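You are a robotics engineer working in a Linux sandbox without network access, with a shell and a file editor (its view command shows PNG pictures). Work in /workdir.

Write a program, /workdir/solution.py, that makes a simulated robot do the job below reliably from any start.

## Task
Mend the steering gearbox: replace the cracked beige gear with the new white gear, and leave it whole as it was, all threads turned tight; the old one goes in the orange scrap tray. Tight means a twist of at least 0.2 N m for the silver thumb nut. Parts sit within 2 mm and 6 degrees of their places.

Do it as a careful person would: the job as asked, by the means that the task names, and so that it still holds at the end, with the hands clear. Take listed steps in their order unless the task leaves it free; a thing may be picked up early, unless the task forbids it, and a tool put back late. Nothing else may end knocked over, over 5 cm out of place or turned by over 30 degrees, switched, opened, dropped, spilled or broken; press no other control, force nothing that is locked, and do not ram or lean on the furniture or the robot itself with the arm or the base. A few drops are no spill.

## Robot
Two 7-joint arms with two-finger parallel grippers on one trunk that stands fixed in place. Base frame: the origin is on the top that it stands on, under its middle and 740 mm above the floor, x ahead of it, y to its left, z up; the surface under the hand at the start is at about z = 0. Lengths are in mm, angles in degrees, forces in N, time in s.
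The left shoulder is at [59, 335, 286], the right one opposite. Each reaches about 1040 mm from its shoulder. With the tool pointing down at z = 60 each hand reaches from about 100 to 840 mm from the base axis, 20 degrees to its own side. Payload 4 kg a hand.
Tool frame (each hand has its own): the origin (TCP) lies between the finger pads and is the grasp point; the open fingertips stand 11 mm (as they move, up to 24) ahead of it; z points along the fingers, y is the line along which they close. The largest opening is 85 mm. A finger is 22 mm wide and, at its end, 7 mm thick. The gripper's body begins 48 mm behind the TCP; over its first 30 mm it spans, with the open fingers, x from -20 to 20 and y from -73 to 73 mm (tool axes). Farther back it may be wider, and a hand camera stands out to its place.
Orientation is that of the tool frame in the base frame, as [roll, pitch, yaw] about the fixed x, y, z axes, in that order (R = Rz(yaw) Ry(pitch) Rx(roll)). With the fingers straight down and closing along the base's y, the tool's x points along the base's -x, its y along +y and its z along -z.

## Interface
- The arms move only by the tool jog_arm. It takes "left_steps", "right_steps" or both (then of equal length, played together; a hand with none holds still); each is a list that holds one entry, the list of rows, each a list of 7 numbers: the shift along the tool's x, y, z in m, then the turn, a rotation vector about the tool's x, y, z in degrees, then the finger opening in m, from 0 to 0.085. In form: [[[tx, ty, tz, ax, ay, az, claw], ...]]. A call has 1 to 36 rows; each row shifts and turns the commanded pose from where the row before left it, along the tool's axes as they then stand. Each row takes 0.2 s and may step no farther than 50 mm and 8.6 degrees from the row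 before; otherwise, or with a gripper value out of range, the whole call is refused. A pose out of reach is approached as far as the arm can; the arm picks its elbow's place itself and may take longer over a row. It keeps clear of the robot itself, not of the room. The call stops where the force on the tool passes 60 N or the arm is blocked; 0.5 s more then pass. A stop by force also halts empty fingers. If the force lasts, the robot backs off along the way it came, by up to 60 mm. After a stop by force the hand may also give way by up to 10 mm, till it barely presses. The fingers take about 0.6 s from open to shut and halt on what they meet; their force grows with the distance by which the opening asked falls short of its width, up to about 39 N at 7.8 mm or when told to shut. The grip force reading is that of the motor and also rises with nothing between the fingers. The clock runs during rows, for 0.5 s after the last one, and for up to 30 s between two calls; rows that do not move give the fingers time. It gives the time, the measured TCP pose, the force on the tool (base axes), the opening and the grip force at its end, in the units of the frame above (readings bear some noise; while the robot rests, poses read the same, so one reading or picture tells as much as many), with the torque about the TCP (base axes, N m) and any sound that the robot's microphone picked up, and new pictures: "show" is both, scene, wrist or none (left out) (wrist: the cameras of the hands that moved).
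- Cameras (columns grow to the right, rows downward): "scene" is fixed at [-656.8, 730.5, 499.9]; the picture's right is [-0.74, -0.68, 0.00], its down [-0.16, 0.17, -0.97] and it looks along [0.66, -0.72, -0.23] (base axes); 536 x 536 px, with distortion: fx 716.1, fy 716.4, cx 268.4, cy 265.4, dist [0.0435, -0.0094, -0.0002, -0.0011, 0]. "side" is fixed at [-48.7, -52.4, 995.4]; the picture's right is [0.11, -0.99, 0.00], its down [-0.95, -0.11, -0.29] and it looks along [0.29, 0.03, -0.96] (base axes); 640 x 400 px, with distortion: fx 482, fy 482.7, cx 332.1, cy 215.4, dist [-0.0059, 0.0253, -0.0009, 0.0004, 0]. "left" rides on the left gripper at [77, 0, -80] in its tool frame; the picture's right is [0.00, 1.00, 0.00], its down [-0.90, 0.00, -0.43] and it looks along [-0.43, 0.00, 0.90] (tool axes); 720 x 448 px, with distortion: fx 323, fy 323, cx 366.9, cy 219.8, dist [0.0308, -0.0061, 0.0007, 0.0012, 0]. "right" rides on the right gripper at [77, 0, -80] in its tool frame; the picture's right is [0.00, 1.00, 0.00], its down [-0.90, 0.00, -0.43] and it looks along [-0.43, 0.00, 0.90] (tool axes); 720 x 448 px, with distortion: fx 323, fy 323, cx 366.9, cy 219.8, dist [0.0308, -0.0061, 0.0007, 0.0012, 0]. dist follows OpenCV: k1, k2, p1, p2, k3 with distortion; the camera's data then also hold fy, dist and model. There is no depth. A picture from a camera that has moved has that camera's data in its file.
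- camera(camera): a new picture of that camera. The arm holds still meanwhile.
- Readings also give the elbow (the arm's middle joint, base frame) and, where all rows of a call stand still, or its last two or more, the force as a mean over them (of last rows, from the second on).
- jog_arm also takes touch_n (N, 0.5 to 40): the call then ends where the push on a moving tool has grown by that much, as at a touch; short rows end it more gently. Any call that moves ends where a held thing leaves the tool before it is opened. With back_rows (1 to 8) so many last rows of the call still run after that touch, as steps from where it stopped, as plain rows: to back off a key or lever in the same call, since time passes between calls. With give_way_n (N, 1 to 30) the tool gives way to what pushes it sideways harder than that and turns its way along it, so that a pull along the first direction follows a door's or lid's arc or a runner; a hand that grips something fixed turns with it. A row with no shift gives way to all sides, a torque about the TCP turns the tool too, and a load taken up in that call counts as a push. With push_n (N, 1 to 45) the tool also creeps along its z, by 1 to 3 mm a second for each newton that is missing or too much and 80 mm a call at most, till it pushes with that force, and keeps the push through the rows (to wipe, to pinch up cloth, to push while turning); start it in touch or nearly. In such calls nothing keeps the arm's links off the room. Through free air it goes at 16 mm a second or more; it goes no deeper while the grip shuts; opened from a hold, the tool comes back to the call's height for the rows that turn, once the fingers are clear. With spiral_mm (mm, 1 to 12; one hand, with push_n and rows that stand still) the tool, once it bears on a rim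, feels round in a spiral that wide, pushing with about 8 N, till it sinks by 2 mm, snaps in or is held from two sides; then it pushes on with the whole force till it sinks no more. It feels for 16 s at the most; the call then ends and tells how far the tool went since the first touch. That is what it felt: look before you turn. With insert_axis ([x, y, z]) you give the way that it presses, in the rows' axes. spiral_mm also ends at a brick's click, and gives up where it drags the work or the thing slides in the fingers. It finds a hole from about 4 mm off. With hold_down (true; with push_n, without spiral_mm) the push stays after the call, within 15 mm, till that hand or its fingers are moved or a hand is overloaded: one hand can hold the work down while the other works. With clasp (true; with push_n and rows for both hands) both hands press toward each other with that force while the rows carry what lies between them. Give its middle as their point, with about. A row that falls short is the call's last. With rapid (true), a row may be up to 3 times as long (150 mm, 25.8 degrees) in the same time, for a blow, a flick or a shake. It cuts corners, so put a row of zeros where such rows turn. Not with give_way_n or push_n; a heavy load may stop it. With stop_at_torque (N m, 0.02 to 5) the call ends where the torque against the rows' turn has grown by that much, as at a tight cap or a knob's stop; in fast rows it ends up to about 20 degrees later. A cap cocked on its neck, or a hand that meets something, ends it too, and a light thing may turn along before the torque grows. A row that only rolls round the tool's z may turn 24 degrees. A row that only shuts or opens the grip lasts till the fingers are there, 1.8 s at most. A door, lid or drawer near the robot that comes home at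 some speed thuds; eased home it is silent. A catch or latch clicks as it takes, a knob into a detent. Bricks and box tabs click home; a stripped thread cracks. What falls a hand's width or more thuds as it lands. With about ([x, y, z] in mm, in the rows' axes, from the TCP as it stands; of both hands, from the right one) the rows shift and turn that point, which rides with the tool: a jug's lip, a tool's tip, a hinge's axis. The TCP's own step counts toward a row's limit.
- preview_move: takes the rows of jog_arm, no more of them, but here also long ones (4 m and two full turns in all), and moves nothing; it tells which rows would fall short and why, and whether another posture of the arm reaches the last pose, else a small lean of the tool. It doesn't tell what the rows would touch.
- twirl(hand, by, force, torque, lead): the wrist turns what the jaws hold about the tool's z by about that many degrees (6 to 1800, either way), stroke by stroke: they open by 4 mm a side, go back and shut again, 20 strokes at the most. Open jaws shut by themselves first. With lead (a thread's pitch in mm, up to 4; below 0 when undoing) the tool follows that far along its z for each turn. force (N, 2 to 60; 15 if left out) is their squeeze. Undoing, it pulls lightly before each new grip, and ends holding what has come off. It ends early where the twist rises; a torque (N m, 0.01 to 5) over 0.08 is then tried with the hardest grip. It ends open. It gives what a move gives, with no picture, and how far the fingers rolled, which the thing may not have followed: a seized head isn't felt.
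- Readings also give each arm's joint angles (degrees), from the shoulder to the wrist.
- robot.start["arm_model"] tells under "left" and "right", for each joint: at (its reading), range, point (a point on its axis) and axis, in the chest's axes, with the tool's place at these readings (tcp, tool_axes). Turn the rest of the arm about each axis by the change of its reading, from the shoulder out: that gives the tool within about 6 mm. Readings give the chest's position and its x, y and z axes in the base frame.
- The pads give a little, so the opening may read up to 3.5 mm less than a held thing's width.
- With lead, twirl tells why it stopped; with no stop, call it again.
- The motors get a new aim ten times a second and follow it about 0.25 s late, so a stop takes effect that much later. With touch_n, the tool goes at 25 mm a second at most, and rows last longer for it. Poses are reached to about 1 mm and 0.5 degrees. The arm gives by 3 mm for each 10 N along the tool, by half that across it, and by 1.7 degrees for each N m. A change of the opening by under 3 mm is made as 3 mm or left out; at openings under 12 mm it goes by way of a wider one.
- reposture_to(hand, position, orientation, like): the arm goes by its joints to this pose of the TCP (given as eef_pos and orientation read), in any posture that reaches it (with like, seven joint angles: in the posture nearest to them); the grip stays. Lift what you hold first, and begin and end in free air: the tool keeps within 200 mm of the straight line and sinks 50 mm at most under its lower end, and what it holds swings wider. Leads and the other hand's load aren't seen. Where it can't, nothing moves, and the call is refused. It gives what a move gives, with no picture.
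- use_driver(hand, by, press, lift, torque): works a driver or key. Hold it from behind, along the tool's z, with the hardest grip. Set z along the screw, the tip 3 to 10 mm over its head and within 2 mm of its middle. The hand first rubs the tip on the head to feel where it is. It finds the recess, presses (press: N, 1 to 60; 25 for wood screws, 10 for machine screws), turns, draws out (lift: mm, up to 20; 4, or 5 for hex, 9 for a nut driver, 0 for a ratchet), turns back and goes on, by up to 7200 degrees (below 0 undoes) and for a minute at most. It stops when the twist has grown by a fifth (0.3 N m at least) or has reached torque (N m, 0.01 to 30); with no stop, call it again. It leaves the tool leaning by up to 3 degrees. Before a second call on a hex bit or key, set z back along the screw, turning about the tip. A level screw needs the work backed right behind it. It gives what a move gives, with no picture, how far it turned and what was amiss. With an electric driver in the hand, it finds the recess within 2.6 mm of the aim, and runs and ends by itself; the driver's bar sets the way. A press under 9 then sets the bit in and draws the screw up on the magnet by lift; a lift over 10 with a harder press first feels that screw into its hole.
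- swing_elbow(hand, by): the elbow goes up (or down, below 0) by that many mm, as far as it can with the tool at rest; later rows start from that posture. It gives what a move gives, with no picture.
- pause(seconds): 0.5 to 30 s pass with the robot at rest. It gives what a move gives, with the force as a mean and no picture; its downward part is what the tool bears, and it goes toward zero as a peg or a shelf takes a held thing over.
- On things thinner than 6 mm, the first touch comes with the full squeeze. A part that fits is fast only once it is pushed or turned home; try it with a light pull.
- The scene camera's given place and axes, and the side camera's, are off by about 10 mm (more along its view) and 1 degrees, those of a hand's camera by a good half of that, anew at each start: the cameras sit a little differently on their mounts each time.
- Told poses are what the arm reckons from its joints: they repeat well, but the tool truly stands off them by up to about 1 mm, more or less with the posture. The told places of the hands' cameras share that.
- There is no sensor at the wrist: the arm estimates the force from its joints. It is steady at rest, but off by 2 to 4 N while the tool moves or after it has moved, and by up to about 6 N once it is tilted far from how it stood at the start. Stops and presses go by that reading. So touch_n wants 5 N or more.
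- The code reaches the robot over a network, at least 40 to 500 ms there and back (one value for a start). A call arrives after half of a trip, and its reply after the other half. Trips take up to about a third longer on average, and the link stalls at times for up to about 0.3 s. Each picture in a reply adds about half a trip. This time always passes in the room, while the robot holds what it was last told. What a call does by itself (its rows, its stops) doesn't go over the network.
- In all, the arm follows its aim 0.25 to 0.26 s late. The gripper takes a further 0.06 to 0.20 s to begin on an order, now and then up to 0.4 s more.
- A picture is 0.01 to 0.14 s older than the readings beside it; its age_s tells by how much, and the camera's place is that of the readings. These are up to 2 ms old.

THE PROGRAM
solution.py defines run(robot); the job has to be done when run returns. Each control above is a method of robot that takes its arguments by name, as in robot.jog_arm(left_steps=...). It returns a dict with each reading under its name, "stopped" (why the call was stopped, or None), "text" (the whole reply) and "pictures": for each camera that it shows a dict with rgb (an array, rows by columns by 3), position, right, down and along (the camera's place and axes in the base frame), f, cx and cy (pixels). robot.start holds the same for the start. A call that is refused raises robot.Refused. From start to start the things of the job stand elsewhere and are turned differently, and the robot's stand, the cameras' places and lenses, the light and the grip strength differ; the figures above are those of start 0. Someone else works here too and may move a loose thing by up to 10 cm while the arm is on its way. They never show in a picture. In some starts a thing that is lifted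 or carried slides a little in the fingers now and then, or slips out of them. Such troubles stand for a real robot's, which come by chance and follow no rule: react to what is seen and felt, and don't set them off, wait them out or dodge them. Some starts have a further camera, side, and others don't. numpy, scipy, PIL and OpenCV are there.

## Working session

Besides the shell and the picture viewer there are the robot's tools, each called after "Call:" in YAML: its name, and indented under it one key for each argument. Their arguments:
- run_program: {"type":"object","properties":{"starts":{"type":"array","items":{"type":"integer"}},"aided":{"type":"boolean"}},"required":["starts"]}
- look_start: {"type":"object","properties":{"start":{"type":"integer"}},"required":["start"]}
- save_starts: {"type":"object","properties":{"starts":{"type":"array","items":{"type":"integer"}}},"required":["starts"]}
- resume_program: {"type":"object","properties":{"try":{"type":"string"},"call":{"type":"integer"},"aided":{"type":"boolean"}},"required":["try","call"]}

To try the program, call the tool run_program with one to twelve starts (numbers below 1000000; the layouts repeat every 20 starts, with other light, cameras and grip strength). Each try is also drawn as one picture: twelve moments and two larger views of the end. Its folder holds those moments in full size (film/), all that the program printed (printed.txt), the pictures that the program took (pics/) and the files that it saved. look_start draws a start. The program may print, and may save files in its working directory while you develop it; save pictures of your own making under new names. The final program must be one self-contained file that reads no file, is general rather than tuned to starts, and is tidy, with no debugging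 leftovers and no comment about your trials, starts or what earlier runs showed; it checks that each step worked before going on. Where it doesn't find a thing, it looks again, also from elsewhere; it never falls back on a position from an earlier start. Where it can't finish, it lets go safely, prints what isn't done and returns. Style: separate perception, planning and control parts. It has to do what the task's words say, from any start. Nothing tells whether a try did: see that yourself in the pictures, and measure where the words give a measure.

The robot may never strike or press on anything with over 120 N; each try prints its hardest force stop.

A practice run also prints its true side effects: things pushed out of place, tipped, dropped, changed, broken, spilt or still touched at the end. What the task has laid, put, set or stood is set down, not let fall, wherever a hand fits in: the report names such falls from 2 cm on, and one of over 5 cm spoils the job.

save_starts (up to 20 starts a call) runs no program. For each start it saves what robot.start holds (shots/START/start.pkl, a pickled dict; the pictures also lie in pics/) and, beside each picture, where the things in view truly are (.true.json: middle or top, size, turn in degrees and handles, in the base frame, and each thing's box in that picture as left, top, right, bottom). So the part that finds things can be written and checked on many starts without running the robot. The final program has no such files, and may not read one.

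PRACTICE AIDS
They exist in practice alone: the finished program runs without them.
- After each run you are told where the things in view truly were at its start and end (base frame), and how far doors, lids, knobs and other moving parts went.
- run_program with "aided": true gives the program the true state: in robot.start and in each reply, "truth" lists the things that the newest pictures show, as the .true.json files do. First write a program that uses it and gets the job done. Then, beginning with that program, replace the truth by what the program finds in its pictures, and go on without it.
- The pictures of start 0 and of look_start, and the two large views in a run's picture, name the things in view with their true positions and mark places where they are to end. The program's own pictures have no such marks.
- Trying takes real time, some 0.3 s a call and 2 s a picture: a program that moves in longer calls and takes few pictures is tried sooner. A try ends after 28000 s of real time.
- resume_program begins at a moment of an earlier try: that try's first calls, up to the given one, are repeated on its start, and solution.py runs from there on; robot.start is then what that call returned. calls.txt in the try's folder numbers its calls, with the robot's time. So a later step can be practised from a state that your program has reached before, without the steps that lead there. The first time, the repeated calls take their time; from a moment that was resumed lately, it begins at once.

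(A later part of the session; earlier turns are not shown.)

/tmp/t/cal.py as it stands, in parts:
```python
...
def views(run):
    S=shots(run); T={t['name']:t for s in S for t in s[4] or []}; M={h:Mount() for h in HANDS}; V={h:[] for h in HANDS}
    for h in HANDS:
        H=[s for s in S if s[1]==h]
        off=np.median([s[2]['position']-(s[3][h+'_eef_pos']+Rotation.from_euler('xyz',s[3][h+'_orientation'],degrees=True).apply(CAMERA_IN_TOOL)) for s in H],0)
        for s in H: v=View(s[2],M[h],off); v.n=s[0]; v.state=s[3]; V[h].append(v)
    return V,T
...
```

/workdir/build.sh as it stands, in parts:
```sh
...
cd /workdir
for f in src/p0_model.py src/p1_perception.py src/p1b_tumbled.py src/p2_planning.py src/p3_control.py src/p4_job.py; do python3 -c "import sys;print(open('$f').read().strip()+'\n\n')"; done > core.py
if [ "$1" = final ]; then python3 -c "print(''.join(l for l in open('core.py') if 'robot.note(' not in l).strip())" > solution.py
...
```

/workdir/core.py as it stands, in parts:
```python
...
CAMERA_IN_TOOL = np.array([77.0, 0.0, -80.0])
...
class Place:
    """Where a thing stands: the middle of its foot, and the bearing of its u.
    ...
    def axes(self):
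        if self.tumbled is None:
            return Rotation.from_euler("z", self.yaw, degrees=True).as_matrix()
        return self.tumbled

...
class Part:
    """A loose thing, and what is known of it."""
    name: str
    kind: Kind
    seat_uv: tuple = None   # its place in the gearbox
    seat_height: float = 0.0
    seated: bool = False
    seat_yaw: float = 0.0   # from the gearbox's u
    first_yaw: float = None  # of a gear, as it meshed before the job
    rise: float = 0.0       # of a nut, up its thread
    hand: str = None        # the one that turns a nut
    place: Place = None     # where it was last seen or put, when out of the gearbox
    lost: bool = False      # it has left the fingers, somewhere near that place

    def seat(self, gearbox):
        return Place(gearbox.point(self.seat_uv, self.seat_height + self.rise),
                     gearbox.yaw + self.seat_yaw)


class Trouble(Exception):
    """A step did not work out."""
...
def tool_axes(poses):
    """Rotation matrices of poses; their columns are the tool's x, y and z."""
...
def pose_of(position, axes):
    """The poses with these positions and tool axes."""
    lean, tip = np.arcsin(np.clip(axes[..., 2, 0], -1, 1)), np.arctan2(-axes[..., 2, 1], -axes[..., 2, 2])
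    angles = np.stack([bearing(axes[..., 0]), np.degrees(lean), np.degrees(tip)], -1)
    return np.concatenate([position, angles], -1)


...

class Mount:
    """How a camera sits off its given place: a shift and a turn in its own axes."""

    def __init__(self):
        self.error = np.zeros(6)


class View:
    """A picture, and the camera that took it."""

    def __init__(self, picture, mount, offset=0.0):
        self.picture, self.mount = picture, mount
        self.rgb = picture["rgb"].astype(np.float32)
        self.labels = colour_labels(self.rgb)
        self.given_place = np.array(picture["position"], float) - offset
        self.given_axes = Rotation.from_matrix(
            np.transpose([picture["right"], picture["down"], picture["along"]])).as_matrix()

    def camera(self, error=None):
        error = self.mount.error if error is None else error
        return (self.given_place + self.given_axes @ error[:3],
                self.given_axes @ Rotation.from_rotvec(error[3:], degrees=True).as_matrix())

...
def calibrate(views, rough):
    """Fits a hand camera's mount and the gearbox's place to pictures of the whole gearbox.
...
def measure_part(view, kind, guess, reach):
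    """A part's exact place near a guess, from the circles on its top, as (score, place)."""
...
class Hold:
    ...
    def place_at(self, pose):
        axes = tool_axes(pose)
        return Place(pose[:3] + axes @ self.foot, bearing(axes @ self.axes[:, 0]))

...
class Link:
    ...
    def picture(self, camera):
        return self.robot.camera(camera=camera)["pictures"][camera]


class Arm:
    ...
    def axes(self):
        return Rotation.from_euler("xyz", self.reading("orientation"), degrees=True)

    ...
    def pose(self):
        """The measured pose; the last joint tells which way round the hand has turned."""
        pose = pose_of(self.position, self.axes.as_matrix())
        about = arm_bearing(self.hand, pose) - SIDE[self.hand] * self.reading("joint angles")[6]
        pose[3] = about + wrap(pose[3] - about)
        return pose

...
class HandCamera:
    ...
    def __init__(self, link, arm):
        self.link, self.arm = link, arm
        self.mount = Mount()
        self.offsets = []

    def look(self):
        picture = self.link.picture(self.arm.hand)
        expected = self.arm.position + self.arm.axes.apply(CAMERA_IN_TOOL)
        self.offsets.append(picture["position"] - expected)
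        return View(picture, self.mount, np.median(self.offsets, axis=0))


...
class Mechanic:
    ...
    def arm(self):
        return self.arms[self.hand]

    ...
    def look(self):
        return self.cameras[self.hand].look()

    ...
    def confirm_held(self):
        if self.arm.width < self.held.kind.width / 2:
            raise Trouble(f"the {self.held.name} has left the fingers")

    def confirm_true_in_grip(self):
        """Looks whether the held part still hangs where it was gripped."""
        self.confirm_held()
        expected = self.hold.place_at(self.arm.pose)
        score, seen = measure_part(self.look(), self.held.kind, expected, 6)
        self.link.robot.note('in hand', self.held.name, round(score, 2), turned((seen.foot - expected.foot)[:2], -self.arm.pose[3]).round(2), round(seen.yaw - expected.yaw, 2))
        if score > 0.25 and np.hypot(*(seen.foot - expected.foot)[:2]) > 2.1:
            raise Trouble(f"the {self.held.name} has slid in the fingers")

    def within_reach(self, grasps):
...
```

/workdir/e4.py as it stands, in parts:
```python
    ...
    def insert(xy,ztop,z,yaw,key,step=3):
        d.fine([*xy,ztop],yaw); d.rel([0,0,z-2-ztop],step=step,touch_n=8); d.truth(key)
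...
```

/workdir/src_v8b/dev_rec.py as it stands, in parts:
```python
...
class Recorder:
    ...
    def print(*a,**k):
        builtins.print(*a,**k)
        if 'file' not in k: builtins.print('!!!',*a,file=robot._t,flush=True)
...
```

```bash
cd /workdir; cp /tmp/t/final_v8.py solution.py; grep -n "in hand\|  pick\|!!!\|park \|slide \|spiral" runs/033_start194/trace.txt | cut -c1-170 | tail -70; L=$(grep -n "in hand third" runs/033_start194/trace.txt | sed -n 3p | cut -d: -f1); sed -n "$((L-14)),$((L+8))p" runs/033_start194/trace.txt | cut -c1-190; cat devlib.py | head -60
```

```text
111:    park first nut [220.  180.   27.5  75.    0.    0. ]
171:    park second nut [200.  260.   27.5  45.    0.    0. ]
225:    park third nut [ 400.  -280.    27.5    0.     0.     0. ]
241:    park bridge [ 394.6 -376.1   24.9   15.     0.     0. ]
263:    park red gear [ 320.1 -540.1   40.5  -30.     0.     0. ]
289:    park blue gear [119.9 139.5  33.8  75.    0.    0. ]
330:    pick new gear [129.6 220.8  33.5   6.3   0.    0. ] 0.0 45 [0.4 0.4 0.  0.  0.  0. ]
341:    in hand new gear 0.64 [-0.15 -1.91] 0.0
344:    slide new gear 0 41.3
345:#329 837 r n2 {'push_n': 8,'spiral_mm': 3} p[199.8,23.0,90.7] o[-0.5,0.3,91.0] F[-2.4,3.1,2.4] Tz0.11 w25.5 q[82,29,18,117,-14,36,36] stopped in row 2 (right hand): i
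346:    spiral 0.6
355:    pick blue gear [121.4 141.   33.5  92.7   0.    0. ] 0.0 0 [-0.3 -0.1  0.  -0.   0.   0. ]
370:    in hand blue gear 0.52 [ 0.28 -0.94] 0.0
373:    slide blue gear 0 0.3
381:    pick red gear [ 320.2 -539.1   41.    -5.8    0.     0. ] 0.0 5 [0.2 0.2 0.  0.  0.  0. ]
398:    in hand red gear 0.39 [-0.79 -1.99] 0.0
399:!!! Trying to fit the red gear: the red gear has slid in the fingers
400:    park red gear [140.3 180.3  41.3  45.    0.    0. ]
411:    pick red gear [140.1 180.   41.   53.8   0.    0. ] 0.0 1 [-0.   0.3  0.   0.   0.   0. ]
424:    in hand red gear 0.38 [-0.09 -1.31] 0.0
430:    slide red gear 0 20.2
431:#402 955 r n2 {'push_n': 8,'spiral_mm': 3} p[199.9,-51.5,117.6] o[-0.3,0.2,87.2] F[-2.4,0.7,2.2] Tz0.16 w16.0 q[74,18,13,127,-6,35,31] stopped in row 2 (right hand): 
432:    spiral 0.4
440:    pick bridge [ 397.4 -376.3   24.8   15.1    0.     0. ] 0.0 4 [-0.5  0.6  0.   0.   0.   0. ]
451:    in hand bridge 0.56 [-1.04 -1.43] 0.0
458:    slide bridge 0 19.8
459:#425 996 r n2 {'push_n': 8,'spiral_mm': 3} p[200.3,1.1,116.8] o[0.4,-0.2,89.9] F[-1.9,3.3,0.8] Tz0.18 w28.1 q[71,23,6,119,-4,38,28] stopped in row 2 (right hand): it 
460:    spiral -0.2
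468:    pick third nut [ 402.  -278.9   27.5   30.     0.     0. ] 0.0 3 [-1.   0.5  0.   0.   0.   0. ]
478:    in hand third nut 0.5 [-2.77 -0.21] 0.0
479:!!! Trying to screw the third nut tight: the third nut has slid in the fingers
480:    park third nut [ 399.8 -280.    27.9   15.     0.     0. ]
489:    pick third nut [ 399.6 -279.7   27.5   10.     0.     0. ] 0.0 0 [ 0.1 -0.1  0.   0.   0.   0. ]
502:!!! Trying to screw the third nut tight: the fingers shut to 0.0 mm, not 24.6
532:    pick third nut [ 445.4 -353.4   27.5   57.4    0.     0. ] 0.0 4 [0.5 0.4 0.  0.  0.  0. ]
542:    in hand third nut 0.47 [-3.33  0.64] 0.0
543:!!! Trying to screw the third nut tight: the third nut has slid in the fingers
544:    park third nut [ 400.2 -280.    27.7   15.     0.     0. ]
553:    pick third nut [ 398.5 -280.5   27.5   10.     0.     0. ] 0.0 0 [ 1.  -0.1  0.   0.   0.   0. ]
562:    in hand third nut 0.52 [-3.43  0.04] 0.0
563:!!! Trying to screw the third nut tight: the third nut has slid in the fingers
564:    park third nut [ 400.2 -279.9   27.7   15.     0.     0. ]
573:    pick third nut [ 399.4 -279.1   27.5   10.     0.     0. ] 0.0 0 [0.3 0.2 0.  0.  0.  0. ]
585:    in hand third nut 0.5 [-3.29  0.16] 0.0
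586:!!! Trying to screw the third nut tight: the third nut has slid in the fingers
587:    park third nut [ 400.  -280.    27.8   15.     0.     0. ]
596:    pick third nut [ 399.5 -279.3   27.5   10.     0.     0. ] 0.0 0 [0.7 0.2 0.  0.  0.  0. ]
607:    in hand third nut 0.51 [-3.65  0.1 ] 0.0
608:!!! Trying to screw the third nut tight: the third nut has slid in the fingers
609:    park third nut [ 399.7 -280.1   27.8   15.     0.     0. ]
618:    pick third nut [ 400.3 -279.    27.5   10.     0.     0. ] 0.0 0 [ 0.  -0.2  0.   0.   0.   0. ]
627:    in hand third nut 0.5 [-2.7   0.13] 0.0
628:!!! Trying to screw the third nut tight: the third nut has slid in the fingers
629:    park third nut [ 400.2 -279.9   27.7   15.     0.     0. ]
638:    pick third nut [ 400.1 -279.6   27.5   10.     0.     0. ] 0.0 0 [0.5 0.1 0.  0.  0.  0. ]
647:    in hand third nut 0.48 [-3.41 -0.07] 0.0
648:!!! Trying to screw the third nut tight: the third nut has slid in the fingers
649:    park third nut [ 400.2 -280.    27.9   15.     0.     0. ]
658:    pick third nut [ 400.2 -279.8   27.5   10.     0.     0. ] 0.0 0 [-0.  -0.2  0.   0.   0.   0. ]
667:    in hand third nut 0.47 [-3.34  0.63] 0.0
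668:!!! Trying to screw the third nut tight: the third nut has slid in the fingers
669:    park third nut [ 400.  -280.    26.8   15.     0.     0. ]
678:    pick third nut [ 399.8 -279.9   27.5   10.     0.     0. ] 0.0 0 [ 0.1 -0.3  0.   0.   0.   0. ]
689:    in hand third nut 0.53 [-3.73  0.82] 0.0
690:!!! Trying to screw the third nut tight: the third nut has slid in the fingers
691:    park third nut [ 400.5 -279.9   27.5   15.     0.     0. ]
700:!!! Not done: screw the third nut tight; screw the second nut tight; screw the first nut tight
#500 1167 r n1  p[399.3,-280.1,27.2] o[-0.1,0.0,15.1] F[-1.0,2.0,0.5] Tz0.16 w35.3 q[19,35,14,126,-22,21,29]  
#501 1170 r n4  p[400.3,-280.4,102.7] o[-0.1,0.0,15.1] F[-1.9,1.7,0.2] Tz0.02 w35.3 q[25,24,22,123,-15,35,22]  
#502 camera {'camera': 'right'} 
#503 1172 r n1  p[398.5,-280.5,101.8] o[-0.1,0.0,9.6] F[-1.0,1.4,1.8] Tz0.13 w35.3 q[26,24,23,123,-16,35,18]  
#504 camera {'camera': 'right'} 
    pick third nut [ 398.5 -280.5   27.5   10.     0.     0. ] 0.0 0 [ 1.  -0.1  0.   0.   0.   0. ]
#505 1174 r n2  p[399.7,-280.5,43.5] o[0.1,0.0,10.2] F[-2.0,0.3,2.4] Tz0.19 w35.3 q[20,32,16,126,-22,24,24]  
#506 1176 r n5 {'touch_n': 7.0} p[400.1,-280.4,27.8] o[0.1,-0.1,9.7] F[-1.6,1.8,2.8] Tz0.2 w35.3 q[19,35,14,126,-23,21,25]  
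#507 1177 r n1  p[399.8,-280.4,27.8] o[0.1,-0.1,10.2] F[-1.4,1.9,2.2] Tz0.18 w35.3 q[18,35,14,126,-23,21,25]  
#508 1179 r n1  p[399.8,-280.4,27.7] o[0.1,-0.1,10.2] F[-1.4,1.9,2.2] Tz0.18 w25.1 q[18,35,14,126,-23,21,25]  
#509 1181 r n7  p[399.2,-280.9,67.8] o[0.1,-0.1,10.3] F[-1.6,3.0,-0.1] Tz-0.02 w25.1 q[22,29,19,125,-19,29,22]  
#510 1182 r n1  p[399.2,-280.5,102.3] o[0.1,-0.1,9.7] F[-1.5,1.5,-2.3] Tz-0.12 w25.1 q[26,24,24,123,-17,36,19]  
#511 1189 r n27  p[201.4,-92.8,177.7] o[0.2,-0.1,-166.8] F[1.1,0.7,0.1] Tz0.02 w25.1 q[36,8,-26,126,5,47,128]  
#512 camera {'camera': 'right'} 
    in hand third nut 0.52 [-3.43  0.04] 0.0
!!! Trying to screw the third nut tight: the third nut has slid in the fingers
    park third nut [ 400.2 -279.9   27.7   15.     0.     0. ]
#513 1196 r n25  p[401.1,-280.6,101.0] o[0.0,0.2,15.2] F[-1.4,3.2,1.8] Tz0.09 w25.1 q[25,24,22,123,-15,36,23]  
#514 1197 r n4  p[399.6,-280.2,39.2] o[0.2,0.0,14.8] F[-1.2,2.5,1.9] Tz0.23 w25.1 q[19,33,15,126,-22,24,28]  
#515 1200 r n6 {'touch_n': 7.0} p[400.1,-279.8,27.2] o[0.2,0.0,14.8] F[-0.3,1.1,2.6] Tz0.22 w24.7 q[18,35,14,126,-22,21,29] stopped in row 5 (right hand): the force on the tool changed by as
#516 1201 r n1  p[399.8,-279.7,27.2] o[0.2,0.0,14.8] F[-0.6,1.3,2.4] Tz0.22 w35.3 q[18,35,14,126,-22,21,29]  
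#517 1203 r n4  p[399.6,-280.2,102.6] o[0.2,0.0,14.8] F[-1.8,2.0,-0.1] Tz-0.02 w35.3 q[24,24,21,123,-15,35,22]  
#518 camera {'camera': 'right'} 
import numpy as np, cv2, pickle, os, time
from scipy.spatial.transform import Rotation as Rot
def down(yaw):
    """tool pointing down; yaw = azimuth of the tool's x (camera side)"""
    c,s=np.cos(np.radians(yaw)),np.sin(np.radians(yaw))
    return np.array([[c,s,0],[s,-c,0],[0,0,-1.]])
def tip(w): return 10.8+np.sqrt(57.15**2-(37.6-(85-w)/2)**2)-43.04
class Dev:
    def __init__(s,robot,h='left'):
        s.r=robot; s.h=h; s.last=robot.start; s.claw=min(85,robot.start[h+'_gripper_width']); s.pics=[]; s.sync()
        if robot.start[h+'_grip_force']>10: s.claw=0
    def pose(s):
        h=s.h
        return np.array(s.last[h+'_eef_pos'],float), Rot.from_euler('xyz',s.last[h+'_orientation'],degrees=True).as_matrix()
    def sync(s): s.cmd=s.pose()
    def yaw(s): R=s.cmd[1]; return np.degrees(np.arctan2(R[1,0],R[0,0]))
    def rows(s,p1,R1=None,step=40,astep=8):
        p0,R0=s.cmd
        if R1 is None: R1=R0
        p1=np.array(p1,float)
        rv=Rot.from_matrix(R0.T@R1).as_rotvec()
        n=max(1,int(np.ceil(max(np.linalg.norm(p1-p0)/step,np.degrees(np.linalg.norm(rv))/astep))))
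        out=[];R=R0
        for i in range(n):
            out.append([*(R.T@(p1-p0)/n/1000),*np.degrees(rv/n),s.claw/1000]); R=R@Rot.from_rotvec(rv/n).as_matrix()
        return out
    def jog(s,rows,**k):
        rows=[[float(x) for x in r] for r in rows]
        for i in range(0,len(rows),36):
            s.last=s.r.jog_arm(**{s.h+'_steps':[rows[i:i+36]]},**k)
            p,R=s.cmd
            for r in rows[i:i+36]:
                p=p+R@np.array(r[:3])*1000; R=R@Rot.from_rotvec(r[3:6],degrees=True).as_matrix()
            s.cmd=p,R
            if s.last['stopped'] or 'push_n' in k or 'give_way_n' in k or np.linalg.norm(s.pose()[0]-p)>6: s.sync()
            if s.last['stopped']: break
        return s.last
    def move(s,p,yaw=None,claw=None,step=40,astep=8,still=0,**k):
        if claw is not None: s.claw=claw
        R=None if yaw is None else (down(yaw) if np.isscalar(yaw) else yaw)
        s.jog(s.rows(p,R,step,astep)+[[0,0,0,0,0,0,s.claw/1000]]*still,**k); s.say('move %s'%np.round(p,1)); return s.last
    def rel(s,d,**k): return s.move(s.cmd[0]+d,**k)
    def roll(s,a,dz=0,astep=20,still=0,**k):
        n=int(np.ceil(abs(a)/astep))
        s.jog([[0,0,dz/n/1000,0,0,a/n,s.claw/1000]]*n+[[0,0,0,0,0,0,s.claw/1000]]*still,**k); s.say('roll %s'%a)
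    def grip(s,w,n=1,**k):
        s.claw=w; s.jog([[0,0,0,0,0,0,w/1000]]*n,**k); s.say('grip %s'%w)
    def F(s): return np.array(s.last[s.h+'_ft_force'])
    def say(s,tag):
        l=s.last;h=s.h
        o=l[h+'_orientation']; o=[round((o[0])%360-180,1),o[1],o[2]]
        print(f"{l['t']:.0f} {tag} -> p{l[h+'_eef_pos']} o{o} F{l[h+'_ft_force']} Tz{l[h+'_wrist_torque'][2]} w{l[h+'_gripper_width']} g{l[h+'_grip_force']} q{np.round(l[h+'_joint angles']).astype(int).tolist()} {l['stopped'] or ''} {l.get('sound') or ''}".replace(', ',','))
    def shot(s,tag='',cam=None):
        cam=cam or s.h
        r=s.r.camera(camera=cam); pic=r['pictures'][cam]
        s.pics.append(dict(tag=tag,cam=cam,pic=pic,state={k:v for k,v in s.last.items() if k not in('pictures','text')},truth=r.get('truth')))
        pickle.dump(s.pics,open('pics.pkl','wb'))
        return r
    def truth(s,key,shot=True):
        tr=(s.shot(key) if shot else s.last).get('truth') or []
```

```bash
cd /workdir; cat > /tmp/t/cal194.py <<'E'
import sys,pickle,numpy as np,cv2
sys.path.insert(0,'/workdir')
import core as C
np.set_printoptions(precision=2,suppress=True,linewidth=170)
def load(path):
    out=[]
    with open(path,'rb') as f:
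        while True:
            try: out.append(pickle.load(f))
            except EOFError: return out
def shots(path):
    log=load(path); last=None; res=[]
    for n,(name,kw,rep) in enumerate(log):
        if name=='camera':
            h=kw['camera']; p=dict(rep['pictures'][h]); p['rgb']=cv2.imdecode(p['rgb'],1)
            pos=np.array(last[h+'_eef_pos']); R=C.Rotation.from_euler('xyz',last[h+'_orientation'],degrees=True)
            res.append(dict(n=n,h=h,p=p,pos=pos,R=R,off=np.array(p['position'])-pos-R.apply(C.CAMERA_IN_TOOL),truth=rep.get('truth'),w=last[h+'_gripper_width']))
        else: last=rep
    return res
if __name__=='__main__':
    S=shots('/workdir/runs/033_start194/log.pkl')
    for s in S[:26]: print(s['n'],s['h'],s['pos'],C.pose_of(s['pos'],s['R'].as_matrix())[3:],s['off'])
    print(S[-3]['truth'])
E
python3 /tmp/t/cal194.py; grep -n "def viewpoint" -A32 src/p2_planning.py
```

```text
7 left [430.1 479.6 380.2] [0.3 0.  0. ] [ 0.1 -0.5 -0.4]
9 left [429.8 130.1 379.7] [ 0.1 -0.3  0. ] [ 0.18 -0.84 -0.3 ]
11 left [289.8  60.4 329.5] [-0.1  0.2 -0. ] [ 0.38 -0.57 -0.27]
14 right [ 429.2 -479.9  379.3] [ 0.   0.  -0.2] [-2.2   0.62 -4.6 ]
16 right [ 429.8 -130.1  379.3] [-0.2  0.1 -0.1] [-1.66  1.43 -4.93]
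18 right [289.3 -60.1 329.3] [ 0.   0.1 -0.3] [-1.86  0.58 -4.53]
26 left [212.8 -42.1 213.2] [-177.8   -0.1   -0. ] [ 0.68 -1.04  0.53]
28 left [152.7  38.7 259.7] [-122.6    0.    -0.1] [ 0.27 -0.86  0.1 ]
30 left [232.9  29.5 215.1] [-67.5  -0.1  -0.2] [-0.18 -0.44 -0.17]
32 left [197.4  39.3 259.6] [-13.   -0.1   0.1] [ 0.27 -0.21 -0.27]
34 left [215.8 -59.5 215.1] [42.3  0.2 -0.1] [ 0.25 -0.54 -0.27]
39 right [218.7  38.7 213.9] [-44.1  -0.2   0.1] [-1.8   2.48 -4.93]
41 right [200.4 -59.3 260.5] [11.1  0.1 -0.1] [-2.1   0.37 -4.83]
43 right [145.7 -14.4 214.3] [66.1 -0.1 -0.3] [-0.67 -1.59 -4.46]
45 right [156.3 -59.1 259.6] [121.    0.1  -0.2] [ 0.63 -0.44 -4.73]
47 right [217.9  21.6 214.2] [176.    0.3   0.2] [ 1.47  0.68 -4.3 ]
50 right [451.   96.8 323.7] [ 0.2 -0.2 -0.3] [-2.68  0.71 -3.93]
52 right [ 451.5 -123.7  324.7] [0.1 0.3 0.1] [-2.28  0.71 -4.6 ]
54 right [183.  220.4 191.6] [ 0.2 -0.1 -0.2] [-2.24  0.55 -4.67]
56 right [ 238.5 -280.8  299.8] [ 0.3 -0.3  0.3] [-3.12  0.81 -3.89]
114 right [220.2 179.9 103.3] [75.1  0.   0. ] [-0.9  -0.81 -4.5 ]
172 right [200.  259.9 102.7] [45.3 -0.  -0. ] [-2.06 -0.23 -4.7 ]
224 right [ 399.8 -279.5  102.6] [0.1 0.1 0.2] [-1.86  1.15 -5.33]
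239 right [ 394.5 -375.5  100.3] [15.1  0.3 -0.1] [-1.8   0.32 -5.4 ]
242 right [202.7 -52.9 163.1] [80.2 -0.   0.1] [-0.44 -1.15 -4.8 ]
259 right [ 319.4 -540.   116. ] [-29.9  -0.1  -0.1] [-2.14  1.53 -5.07]
[{'name': 'new white gear', 'centre': [200.0, 20.0, 66.0], 'size': [56.0, 56.0, 20.0], 'yaw': -146.0, 'tilt': 0, 'foot_top_z': [56.0, 76.0]}, {'name': 'blue middle gear', 'centre': [200.0, -17.0, 76.0], 'size': [56.0, 56.0, 20.0], 'yaw': -94.0, 'tilt': 0, 'foot_top_z': [66.0, 86.0]}, {'name': 'red output gear', 'centre': [200.0, -54.0, 93.0], 'size': [56.0, 56.0, 34.0], 'yaw': -115.0, 'tilt': 0, 'foot_top_z': [76.0, 110.0]}, {'name': 'silver bridge plate', 'centre': [200.0, -16.0, 96.0], 'size': [182.0, 86.0, 8.0], 'yaw': -90.0, 'tilt': 0, 'foot_top_z': [92.0, 100.0]}, {'name': 'silver thumb nut', 'centre': [220.0, 179.0, 8.0], 'size': [25.0, 25.0, 16.0], 'yaw': 37.0, 'tilt': 0, 'foot_top_z': [0.0, 16.0]}, {'name': 'silver thumb nut', 'centre': [200.0, 260.0, 8.0], 'size': [25.0, 25.0, 16.0], 'yaw': 10.0, 'tilt': 0, 'foot_top_z': [0.0, 16.0]}, {'name': 'silver thumb nut', 'centre': [398.0, -281.0, 8.0], 'size': [25.0, 25.0, 16.0], 'yaw': -78.0, 'tilt': 0, 'foot_top_z': [0.0, 16.0]}, {'name': 'cracked beige gear', 'centre': [201.0, -289.0, 14.0], 'size': [56.0, 56.0, 20.0], 'yaw': -51.0, 'tilt': 0, 'foot_top_z': [4.0, 24.0]}, {'name': 'scrap', 'top': [200.0, -290.0, 4.0], 'size': [134.0, 104.0], 'yaw': -90.0}, {'name': 'orange scrap tray', 'centre': [200.0, -290.0, 15.0], 'size': [140.0, 110.0, 30.0], 'yaw': -90.0, 'tilt': 0, 'foot_top_z': [0.0, 30.0]}, {'name': 'blue filament spool', 'centre': [540.0, -530.0, 28.0], 'size': [170.0, 162.0, 56.0], 'yaw': 180.0, 'tilt': 0, 'foot_top_z': [0.0, 56.0]}, {'name': 'gearbox leaflet', 'centre': [441.0, 62.0, 133.0], 'size':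 [420.0, 193.0, 265.0], 'yaw': -73.0, 'tilt': 0, 'foot_top_z': [0.0, 265.0]}, {'name': 'motor pinion', 'centre': [200.0, 58.0, 61.0], 'moves': 'turns', 'axis': [0.0, 0.0, 1.0], 'pivot': [200.0, 58.0, 54.0], 'now': 0.0, 'shut_open': [0.0, 360.0]}]
483:    def viewpoint(self, hand, target, z, balls, heading, insist=0.02, askance=0.0, lean=0.0):
484-        """A pose at this height, with about this heading, that sees the target about that
485-        far to one side, as (cost, pose)."""
486-        spread = np.linspace(-0.9, 0.9, 19) * (z + 80 - target[2])
487-        headings = heading + np.arange(0, 360, 20)
488-        poses = grid(target[0] + spread, target[1] + spread, [z], headings, [lean], [0])
489-        seen = np.einsum("ni,nij->nj", target - poses[:, :3], tool_axes(poses)) - CAMERA_IN_TOOL
490-        inward = np.degrees(np.arctan2(-seen[:, 0], seen[:, 2]))
491-        aside = np.degrees(np.arctan2(seen[:, 1], seen[:, 2]))
492-        costs = np.abs(inward - 17) + np.abs(aside - askance) + insist * np.abs(wrap(poses[:, 3] - heading))
493-        costs[(inward < 5) | (inward > 40) | (np.abs(aside) > 30)] = np.inf
494-        return self.best(hand, poses, costs, balls, least=12)
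495-
496-    def grasp(self, hand, part, place, leans, heading, without=(), axis=None):
497-        """The best grasp of a part that stands there, with the hand along the axis if given."""
498-        kind, options = part.kind, []
499-        headings = place.yaw + np.array(kind.grip_turns or np.arange(0, 360, 10.0))
500-        if axis is not None:
501-            headings = headings[np.abs(wrap(headings - axis, 180)) < 15]
502-        for lean, slant in sorted(grid(leans, (0, 15, -15)).tolist(), key=lambda o: np.abs(o).sum()):
503-            awkward = abs(lean) + abs(slant)
504-            if any(option.cost <= awkward for option in options):
505-                break
506-            every = unwound(hand, grip_poses(kind, place, headings, lean))
507-            for poses in [every] if kind.is_round else every[:, None]:
508-                costs = (awkward + 0.04 * np.abs(poses[:, 3] - heading)
509-                         + 0.04 * np.abs(poses[:, 3] - arm_bearing(hand, poses)))
510-                balls = Hold.of(kind, place, poses[0], kind.opening).balls
511-                found = self.best(hand, poses, costs, balls, (part.name, *without), HOVER, slant)
512-                if found:
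513-                    options.append(Grasp(hand, found[1], kind.opening, kind.width, slant, found[0]))
514-        return min(options, key=lambda option: option.cost, default=None)
515-
```

```bash
cd /workdir; cat > /tmp/t/offs.py <<'E'
import sys,glob,pickle,numpy as np
sys.path.insert(0,'/workdir'); sys.path.insert(0,'/tmp/t')
import core as C
from cal194 import load
np.set_printoptions(precision=1,suppress=True,linewidth=170,floatmode='fixed')
allr={}
for f in sorted(glob.glob('/workdir/runs/02[0-9]*/log.pkl'))+['/workdir/runs/033_start194/log.pkl']:
    last=None; D={'left':[],'right':[]}
    for name,kw,rep in load(f):
        if name=='camera':
            h=kw['camera']; p=rep['pictures'][h]
            pos=np.array(last[h+'_eef_pos']); R=C.Rotation.from_euler('xyz',last[h+'_orientation'],degrees=True)
            A=np.transpose([p['right'],p['down'],p['along']])
            D[h].append((pos,R.as_matrix(),np.array(p['position']),A))
        else: last=rep
    allr[f.split('/')[3]]=D
pickle.dump(allr,open('/tmp/t/offs.pkl','wb'))
for k,D in allr.items():
    line=k[4:]
    for h,d in D.items():
        if len(d)<8: continue
        A=np.vstack([np.hstack([np.eye(3),R]) for _,R,_,_ in d]); y=np.concatenate([c-p-R@C.CAMERA_IN_TOOL for p,R,c,_ in d])
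        A2=np.vstack([A,np.hstack([np.eye(3),np.zeros((3,3))])*0.3]); y2=np.append(y,np.zeros(3))
        x=np.linalg.lstsq(A2,y2,rcond=None)[0]; r=(A@x-y).reshape(-1,3)
        med=np.median(y.reshape(-1,3),0)
        line+=f" |{h[0]} b{x[:3]} t{x[3:]} sd{r.std():.2f} err{np.hypot(*(med-x[:3])[:2]):.1f}"
    print(line)
E
python3 /tmp/t/offs.py | cut -c1-170
```

```text
start100 |l b[-0.5 -0.3  0.0] t[-0.1  0.1  0.1] sd0.24 err0.0 |r b[ 0.6  0.3 -0.9] t[-0.1  0.0 -0.3] sd0.25 err0.1
start101 |l b[ 0.7 -0.1  0.4] t[-0.1 -0.0  0.6] sd0.30 err0.1 |r b[-0.7  0.1 -0.1] t[-0.1  0.2  0.7] sd0.29 err0.1
start102 |l b[ 0.3  0.8 -0.3] t[0.5 0.0 0.3] sd0.26 err0.3 |r b[-0.3 -0.9 -0.0] t[-0.0  0.1  0.9] sd0.18 err0.1
start103 |l b[-0.0 -0.7  0.2] t[0.0 0.0 0.3] sd0.48 err0.0 |r b[0.1 0.8 0.1] t[ 0.0 -0.0  1.0] sd0.32 err0.1
start104 |l b[-0.2  0.5 -0.0] t[-0.1 -0.0  0.0] sd0.25 err0.1 |r b[ 0.2 -0.7 -0.0] t[-0.1 -0.0  0.6] sd0.20 err0.0
start105 |l b[ 0.0 -0.7  0.1] t[-0.1 -0.0  0.5] sd0.21 err0.1 |r b[-0.0  1.0  0.0] t[-0.1 -0.1  0.9] sd0.19 err0.2
start106 |l b[-0.6  0.3 -0.1] t[-0.1 -0.0  0.2] sd0.20 err0.1 |r b[ 0.8 -0.5 -0.2] t[-0.0 -0.0  0.6] sd0.21 err0.0
start107 |l b[-0.4  0.4 -0.0] t[-0.1  0.2  0.2] sd0.25 err0.2 |r b[ 0.6 -0.4  0.2] t[-0.0  0.1  0.9] sd0.37 err0.0
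start108 |l b[-0.3 -0.8  0.2] t[ 0.0 -0.2  0.4] sd0.32 err0.0 |r b[ 0.5  0.9 -0.5] t[-0.0  0.1  0.4] sd0.39 err0.0
start109 |l b[0.4 0.6 0.1] t[ 0.1 -0.1  0.2] sd0.31 err0.0 |r b[-0.6 -0.8 -0.7] t[-0.0  0.1  0.3] sd0.29 err0.0
start110 |l b[-0.4 -0.4  0.1] t[-0.1 -0.0  0.4] sd0.22 err0.0 |r b[0.5 0.6 0.1] t[-0.1 -0.1  0.8] sd0.30 err0.0
start111 |l b[0.8 0.3 0.3] t[-0.2  0.1  0.6] sd0.48 err0.1 |r b[-0.9 -0.5  0.1] t[0.0 0.0 1.1] sd0.31 err0.0
start112 |l b[ 0.7 -0.2  0.1] t[1.0 0.1 0.8] sd0.31 err0.8 |r b[-0.9  0.3 -0.2] t[-0.0  0.1  0.7] sd0.37 err0.1
start113 |l b[ 0.6 -0.3  0.0] t[-0.2  0.0  0.2] sd0.22 err0.2 |r b[-0.5  0.4 -0.0] t[-0.1 -0.0  0.5] sd0.22 err0.1
start114 |l b[-0.2 -0.3  0.1] t[-0.1  0.1  0.2] sd0.27 err0.1 |r b[ 0.5  0.4 -0.9] t[-0.1  0.1 -0.2] sd0.35 err0.0
start115 |l b[0.3 0.5 0.0] t[-0.0 -0.0  0.2] sd0.27 err0.1 |r b[-0.5 -0.7 -0.1] t[-0.1  0.0  0.7] sd0.29 err0.1
start116 |l b[-0.4 -0.1  0.0] t[0.0 0.0 0.3] sd0.23 err0.1 |r b[0.7 0.2 0.1] t[-0.0  0.0  0.8] sd0.26 err0.0
start117 |l b[ 0.2  0.5 -0.0] t[-0.2 -0.0  0.1] sd0.28 err0.1 |r b[-0.3 -0.8  0.1] t[-0.1  0.1  0.8] sd0.34 err0.1
start118 |l b[ 0.5 -0.4  0.1] t[0.0 0.1 0.4] sd0.25 err0.1 |r b[-0.3  0.5 -0.4] t[-0.1 -0.0  0.4] sd0.33 err0.1
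start119 |l b[-0.5  0.5  0.0] t[-0.1  0.0  0.0] sd0.35 err0.1 |r b[ 0.8 -0.6  0.2] t[-0.0  0.0  1.0] sd0.30 err0.0
start120 |l b[-0.3 -0.5  0.2] t[-0.0  0.0  0.4] sd0.33 err0.2 |r b[0.5 0.7 0.3] t[-0.0 -0.0  1.1] sd0.35 err0.1
start121 |l b[0.1 0.8 0.1] t[-0.1 -0.0  0.3] sd0.19 err0.0 |r b[-0.1 -0.9 -0.0] t[-0.1 -0.0  0.8] sd0.16 err0.1
start122 |l b[ 0.1 -0.6  0.1] t[-0.1 -0.1  0.3] sd0.23 err0.1 |r b[-0.2  0.8 -0.0] t[0.1 0.1 0.6] sd0.22 err0.0
start123 |l b[-0.6  0.3  0.0] t[-0.2  0.0  0.2] sd0.18 err0.2 |r b[ 0.8 -0.4  0.0] t[-0.0  0.0  1.0] sd0.16 err0.0
start124 |l b[-0.3  0.8  0.0] t[ 0.1 -0.0  0.5] sd0.30 err0.1 |r b[-0.0 -1.0 -0.9] t[-0.0 -0.0  0.0] sd0.23 err0.0
start125 |l b[ 0.1 -0.6  0.0] t[-0.0  0.0  0.2] sd0.17 err0.1 |r b[-0.1  0.8  0.0] t[-0.0  0.0  0.7] sd0.14 err0.1
start126 |l b[0.3 0.7 0.0] t[-0.1  0.1  0.3] sd0.29 err0.2 |r b[-0.4 -0.9  0.1] t[-0.0  0.0  0.8] sd0.29 err0.0
start128 |l b[0.7 0.1 0.1] t[-0.1 -0.1  0.3] sd0.25 err0.1 |r b[-0.8 -0.1  0.1] t[-0.1 -0.0  0.8] sd0.27 err0.1
start131 |l b[-0.2 -0.5  0.0] t[0.0 0.0 0.1] sd0.22 err0.1 |r b[ 0.3  0.6 -0.8] t[-0.1 -0.0 -0.2] sd0.28 err0.1
start132 |l b[ 0.6 -0.1  0.0] t[-0.1  0.1  0.3] sd0.21 err0.1 |r b[-0.7  0.3  0.0] t[-0.1  0.0  0.8] sd0.21 err0.0
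start133 |l b[ 0.4 -0.7  0.2] t[-0.1 -0.0  0.5] sd0.34 err0.1 |r b[-0.4  0.9 -0.5] t[-0.1 -0.0  0.4] sd0.29 err0.0
start136 |l b[ 0.3 -0.4  0.1] t[0.0 0.2 0.3] sd0.31 err0.2 |r b[-0.1  0.8 -0.0] t[-0.0 -0.1  0.7] sd0.30 err0.1
start142 |l b[ 0.5  0.2 -0.1] t[-0.1  0.0  0.1] sd0.24 err0.0 |r b[-0.7 -0.1 -0.0] t[-0.0  0.0  0.7] sd0.23 err0.0
start143 |l b[ 0.8 -0.2  0.0] t[-0.1 -0.1  0.2] sd0.22 err0.0 |r b[-1.0  0.2  0.0] t[-0.4  0.0  1.6] sd0.26 err0.3
start148 |l b[0.5 0.2 0.1] t[-0.1 -0.1  0.5] sd0.28 err0.1 |r b[-0.7 -0.2  0.1] t[-0.1  0.0  0.8] sd0.28 err0.1
start153 |l b[-0.2 -0.8 -0.0] t[0.4 0.0 0.4] sd0.22 err0.3 |r b[ 0.4  1.0 -0.9] t[-0.0  0.1  0.0] sd0.25 err0.0
start129 |l b[-0.5 -0.4 -0.0] t[-0.0  0.1  0.1] sd0.28 err0.1 |r b[ 0.7  0.7 -1.0] t[-0.1  0.1 -0.1] sd0.24 err0.1
start135 |l b[-0.5 -0.2  0.0] t[-0.1  0.1  0.4] sd0.28 err0.1 |r b[ 0.7  0.3 -0.0] t[-0.1  0.0  0.7] sd0.22 err0.0
start194 |l b[ 0.2 -0.6  0.1] t[-0.2 -0.1  0.2] sd0.30 err0.1 |r b[-0.2  0.8  0.2] t[-1.8 -0.1  4.9] sd0.31 err1.6
```

```bash
cd /workdir; python3 - <<'E'
import re
def sub(path,a,b):
    s=open(path).read(); assert s.count(a)==1,(path,a,s.count(a)); open(path,'w').write(s.replace(a,b))
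sub('src/p1_perception.py','''class Mount:
    """How a camera sits off its given place: a shift and a turn in its own axes."""

    def __init__(self):
        self.error = np.zeros(6)
''','''class Mount:
    """How a hand's camera sits off its given place."""

    def __init__(self):
        self.error = np.zeros(6)    # a shift and a turn in its own axes
        self.offset = np.zeros(3)   # of its given places against the hand's poses, in the base frame
        self.equations = [np.diag((0.3, 0.3, 0.15, 0.15, 0.15))]
        self.gaps = [np.zeros(5)]

    def compare(self, picture, position, axes):
        """Takes in how a picture's given place lies to the hand's pose. The part of the gap
        that turns with the hand belongs to the mount; the level rest of it is the offset."""
        self.equations.append(np.hstack([np.eye(3, 2), axes]))
        self.gaps.append(picture["position"] - position - axes @ CAMERA_IN_TOOL)
        self.offset[:2] = np.linalg.lstsq(np.vstack(self.equations), np.hstack(self.gaps), rcond=None)[0][:2]
''')
sub('src/p1_perception.py','def __init__(self, picture, mount, offset=0.0):','def __init__(self, picture, mount):')
sub('src/p1_perception.py','np.array(picture["position"], float) - offset','np.array(picture["position"], float)')
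sub('src/p1_perception.py','return (self.given_place + self.given_axes @ error[:3],','return (self.given_place - self.mount.offset + self.given_axes @ error[:3],')
sub('src/p3_control.py','''        self.mount = Mount()
        self.offsets = []
''','''        self.mount = Mount()
''')
sub('src/p3_control.py','''        expected = self.arm.position + self.arm.axes.apply(CAMERA_IN_TOOL)
        self.offsets.append(picture["position"] - expected)
        return View(picture, self.mount, np.median(self.offsets, axis=0))
''','''        self.mount.compare(picture, self.arm.position, self.arm.axes.as_matrix())
        return View(picture, self.mount)
''')
sub('src/p0_model.py','''    lost: bool = False      # it has left the fingers, somewhere near that place
''','''    lost: bool = False      # it has left the fingers, somewhere near that place
    slide: tuple = (0, 0, 0)  # how far it last seemed to have slid in the fingers, in the tool's frame
''')
sub('src/p4_job.py','''        """Looks whether the held part still hangs where it was gripped."""
        self.confirm_held()
        expected = self.hold.place_at(self.arm.pose)
        score, seen = measure_part(self.look(), self.held.kind, expected, 6)
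''','''        """Looks whether the held part still hangs where it was gripped. A small shift that shows
        again after a new grip is taken for an error of sight, and left to the feel for the hole."""
        self.confirm_held()
        part, expected = self.held, self.hold.place_at(self.arm.pose)
        score, seen = measure_part(self.look(), part.kind, expected, 6)
        slide = (seen.foot - expected.foot) @ tool_axes(self.arm.pose)
''')
sub('src/p4_job.py','''        if score > 0.25 and np.hypot(*(seen.foot - expected.foot)[:2]) > 2.1:
            raise Trouble(f"the {self.held.name} has slid in the fingers")
''','''        size, change = np.linalg.norm([slide, slide - part.slide], axis=1)
        if score > 0.25 and size > (4.5 if change < 0.8 else 2.1):
            part.slide = slide
            raise Trouble(f"the {part.name} has slid in the fingers")
''')
E
grep -n "given_place\|View(" src/p*.py; cp core.py /tmp/t/core_v8.py; ./build.sh final; md5sum solution.py
cat > /tmp/t/cmp.py <<'E'
import sys,glob,numpy as np,re
sys.path.insert(0,'/workdir'); sys.path.insert(0,'/tmp/t')
import core as N, core_v8 as O
from cal194 import shots
from multiprocessing import Pool
np.set_printoptions(precision=1,suppress=True,linewidth=170,floatmode='fixed')
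def one(d):
    S=shots(d+'/log.pkl'); out=[]
    tr=open(d+'/trace.txt').read().split('\n')
    inhand={}
    for i,l in enumerate(tr):
        if 'in hand' in l and 'nut' in l and tr[i-1].startswith('#'): inhand[int(tr[i-1].split()[0][1:])]=l
    for h in ('left','right'):
        s_=[s for s in S if s['h']==h]
        cal=[]
        for s in s_[3:]:
            if abs(s['pos'][2]-215)<3 or abs(s['pos'][2]-260)<3:
                if len(cal)<5 and (not cal or s['n']-cal[-1]['n']<6): cal.append(s)
        if len(cal)<3: continue
        upto=[s for s in s_ if s['n']<=cal[-1]['n']]
        res=[]
        for M in (O,N):
            m=M.Mount(); views=[]; offs=[]
            for s in upto:
                offs.append(s['off'])
                if M is N: m.compare(s['p'],s['pos'],s['R'].as_matrix()); v=M.View(s['p'],m)
                else: v=M.View(s['p'],m,np.median(offs,0))
                if any(s is c for c in cal): views.append(v)
            sc,rough=max(map(M.match_gearbox,views),key=lambda f:f[0]); rough.foot[2]=0
            pl=M.calibrate(views,rough)
            if not pl: res.append('none'); continue
            b0=m.offset.copy() if M is N else np.median(offs,0)
            ih=[]
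            for s in s_[len(upto):]:
                offs.append(s['off'])
                if M is N: m.compare(s['p'],s['pos'],s['R'].as_matrix())
                if s['n'] in inhand and len(ih)<3:
                    v=M.View(s['p'],m) if M is N else M.View(s['p'],m,np.median(offs,0))
                    e=M.Place(s['pos']+s['R'].apply((0,0,27.5))); sc,seen=M.measure_part(v,M.NUT,e,6)
                    ih.append(float(round(s['R'].inv().apply(seen.foot-e.foot)[0],1)))
            b1=m.offset if M is N else np.median(offs,0)
            res.append(f"box{pl.foot[:2]} b{b0[:2]}>{b1[:2]} ih{ih}")
        out.append(f"{d[-3:]} {h[0]} old {res[0]} | new {res[1]}")
    return out
if __name__=='__main__':
    ds=['/workdir/runs/033_start194']+[glob.glob(f'/workdir/runs/02*_start{n}')[0] for n in (112,143,118,124,125,132,153,114)]
    with Pool(4) as p:
        for o in p.imap(one,ds): print('\n'.join(o),flush=True)
E
timeout 560 python3 /tmp/t/cmp.py
```

```text
src/p1_perception.py:53:        self.given_place = np.array(picture["position"], float)
src/p1_perception.py:59:        return (self.given_place - self.mount.offset + self.given_axes @ error[:3],
src/p3_control.py:174:        return View(picture, self.mount)
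41a8884114c27f121d26138fcd44ad63  solution.py
194 l old box[200.2 -14.5] b[ 0.3 -0.6]>[ 0.2 -0.5] ih[] | new box[200.2 -14.5] b[ 0.3 -0.7]>[ 0.2 -0.6] ih[]
194 r old box[201.3 -14.2] b[-1.7  0.6]>[-1.8  0.4] ih[-2.3, -3.4, -3.5] | new box[199.7 -14.3] b[-0.2  0.9]>[-0.2  0.8] ih[-0.7, -1.8, -2.0]
112 l old box[198.8 -15.1] b[ 1.5 -0.2]>[ 1.4 -0.6] ih[] | new box[199.6 -15.2] b[ 0.8 -0.1]>[ 0.7 -0.2] ih[]
112 r old box[199.1 -15.0] b[-0.8  0.3]>[-0.9  0.3] ih[0.2, 0.0, -0.7] | new box[199.2 -15.1] b[-0.9  0.4]>[-0.9  0.3] ih[0.3, 0.1, -0.6]
143 l old box[149.7 134.9] b[ 0.8 -0.2]>[ 0.8 -0.2] ih[] | new box[149.8 134.9] b[ 0.8 -0.2]>[ 0.8 -0.2] ih[]
143 r old box[150.2 135.0] b[-1.3  0.1]>[-1.1 -0.1] ih[0.2, -1.3, -0.8] | new box[149.8 135.1] b[-0.9  0.2]>[-1.0  0.2] ih[0.4, -1.5, -1.0]
118 l old box[ 300.0 -315.2] b[ 0.4 -0.4]>[ 0.4 -0.4] ih[] | new box[ 300.0 -315.2] b[ 0.5 -0.4]>[ 0.5 -0.4] ih[]
118 r old box[ 299.6 -315.0] b[-0.3  0.5]>[-0.4  0.5] ih[-1.3, -2.2, -1.7] | new box[ 299.6 -314.9] b[-0.2  0.4]>[-0.3  0.5] ih[-1.0, -1.9, -1.4]
124 l old box[ 300.6 -315.8] b[-0.2  0.8]>[-0.3  0.7] ih[] | new box[ 300.7 -315.8] b[-0.3  0.7]>[-0.3  0.8] ih[]
124 r old box[ 299.6 -315.3] b[-0.0 -1.0]>[-0.0 -1.0] ih[-1.6, -1.4, -2.2] | new box[ 299.7 -315.1] b[-0.1 -1.2]>[-0.0 -1.0] ih[-1.4, -1.3, -2.1]
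125 l old box[300.2 284.8] b[ 0.0 -0.7]>[ 0.1 -0.7] ih[-1.3, -0.8, -2.2] | new box[300.1 284.8] b[ 0.1 -0.7]>[ 0.1 -0.6] ih[-1.4, -0.8, -2.3]
125 r old box[299.9 284.9] b[-0.0  0.8]>[-0.0  0.8] ih[] | new box[299.9 284.9] b[-0.1  0.8]>[-0.1  0.8] ih[]
132 l old box[199.7 -15.0] b[ 0.5 -0.1]>[ 0.5 -0.1] ih[] | new box[199.7 -15.1] b[ 0.5 -0.1]>[ 0.6 -0.1] ih[]
132 r old box[200.0 -15.5] b[-0.7  0.3]>[-0.8  0.2] ih[1.6, 0.9, 0.0] | new box[199.9 -15.5] b[-0.6  0.2]>[-0.7  0.3] ih[1.8, 1.2, 0.3]
153 l old box[149.6 135.3] b[ 0.0 -1.0]>[ 0.2 -0.8] ih[] | new box[149.8 135.2] b[-0.2 -0.8]>[-0.2 -0.8] ih[]
153 r old box[149.8 135.5] b[0.5 0.8]>[0.4 0.9] ih[-0.9, -1.8, -1.0] | new box[149.8 135.3] b[0.5 1.0]>[0.4 1.0] ih[-0.9, -1.9, -1.0]
114 l old box[199.5 -15.2] b[-0.3 -0.3]>[-0.3 -0.3] ih[] | new box[199.6 -15.1] b[-0.3 -0.4]>[-0.2 -0.3] ih[]
114 r old box[199.9 -14.8] b[0.4 0.4]>[0.4 0.4] ih[-1.0, 0.1, -0.2] | new box[200.0 -14.8] b[0.4 0.4]>[0.5 0.4] ih[-1.1, 0.1, -0.2]
```

```bash
cd /workdir; cp solution.py /tmp/t/final_v9.py; rm -rf src_v9; cp -r src src_v9; diff /tmp/t/final_v8.py solution.py; python3 -m pyflakes solution.py 2>/dev/null; awk 'length>115' solution.py | wc -l
```

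```text
141a142
>     slide: tuple = (0, 0, 0)  # how far it last seemed to have slid in the fingers, in the tool's frame
244c245
<     """How a camera sits off its given place: a shift and a turn in its own axes."""
---
>     """How a hand's camera sits off its given place."""
247c248,258
<         self.error = np.zeros(6)
---
>         self.error = np.zeros(6)    # a shift and a turn in its own axes
>         self.offset = np.zeros(3)   # of its given places against the hand's poses, in the base frame
>         self.equations = [np.diag((0.3, 0.3, 0.15, 0.15, 0.15))]
>         self.gaps = [np.zeros(5)]
> 
>     def compare(self, picture, position, axes):
>         """Takes in how a picture's given place lies to the hand's pose. The part of the gap
>         that turns with the hand belongs to the mount; the level rest of it is the offset."""
>         self.equations.append(np.hstack([np.eye(3, 2), axes]))
>         self.gaps.append(picture["position"] - position - axes @ CAMERA_IN_TOOL)
>         self.offset[:2] = np.linalg.lstsq(np.vstack(self.equations), np.hstack(self.gaps), rcond=None)[0][:2]
253c264
<     def __init__(self, picture, mount, offset=0.0):
---
>     def __init__(self, picture, mount):
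257c268
<         self.given_place = np.array(picture["position"], float) - offset
---
>         self.given_place = np.array(picture["position"], float)
263c274
<         return (self.given_place + self.given_axes @ error[:3],
---
>         return (self.given_place - self.mount.offset + self.given_axes @ error[:3],
1684d1694
<         self.offsets = []
1688,1690c1698,1699
<         expected = self.arm.position + self.arm.axes.apply(CAMERA_IN_TOOL)
<         self.offsets.append(picture["position"] - expected)
<         return View(picture, self.mount, np.median(self.offsets, axis=0))
---
>         self.mount.compare(picture, self.arm.position, self.arm.axes.as_matrix())
>         return View(picture, self.mount)
2005c2014,2015
<         """Looks whether the held part still hangs where it was gripped."""
---
>         """Looks whether the held part still hangs where it was gripped. A small shift that shows
>         again after a new grip is taken for an error of sight, and left to the feel for the hole."""
2007,2010c2017,2023
<         expected = self.hold.place_at(self.arm.pose)
<         score, seen = measure_part(self.look(), self.held.kind, expected, 6)
<         if score > 0.25 and np.hypot(*(seen.foot - expected.foot)[:2]) > 2.1:
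<             raise Trouble(f"the {self.held.name} has slid in the fingers")
---
>         part, expected = self.held, self.hold.place_at(self.arm.pose)
>         score, seen = measure_part(self.look(), part.kind, expected, 6)
>         slide = (seen.foot - expected.foot) @ tool_axes(self.arm.pose)
>         size, change = np.linalg.norm([slide, slide - part.slide], axis=1)
>         if score > 0.25 and size > (4.5 if change < 0.8 else 2.1):
>             part.slide = slide
>             raise Trouble(f"the {part.name} has slid in the fingers")
0
```

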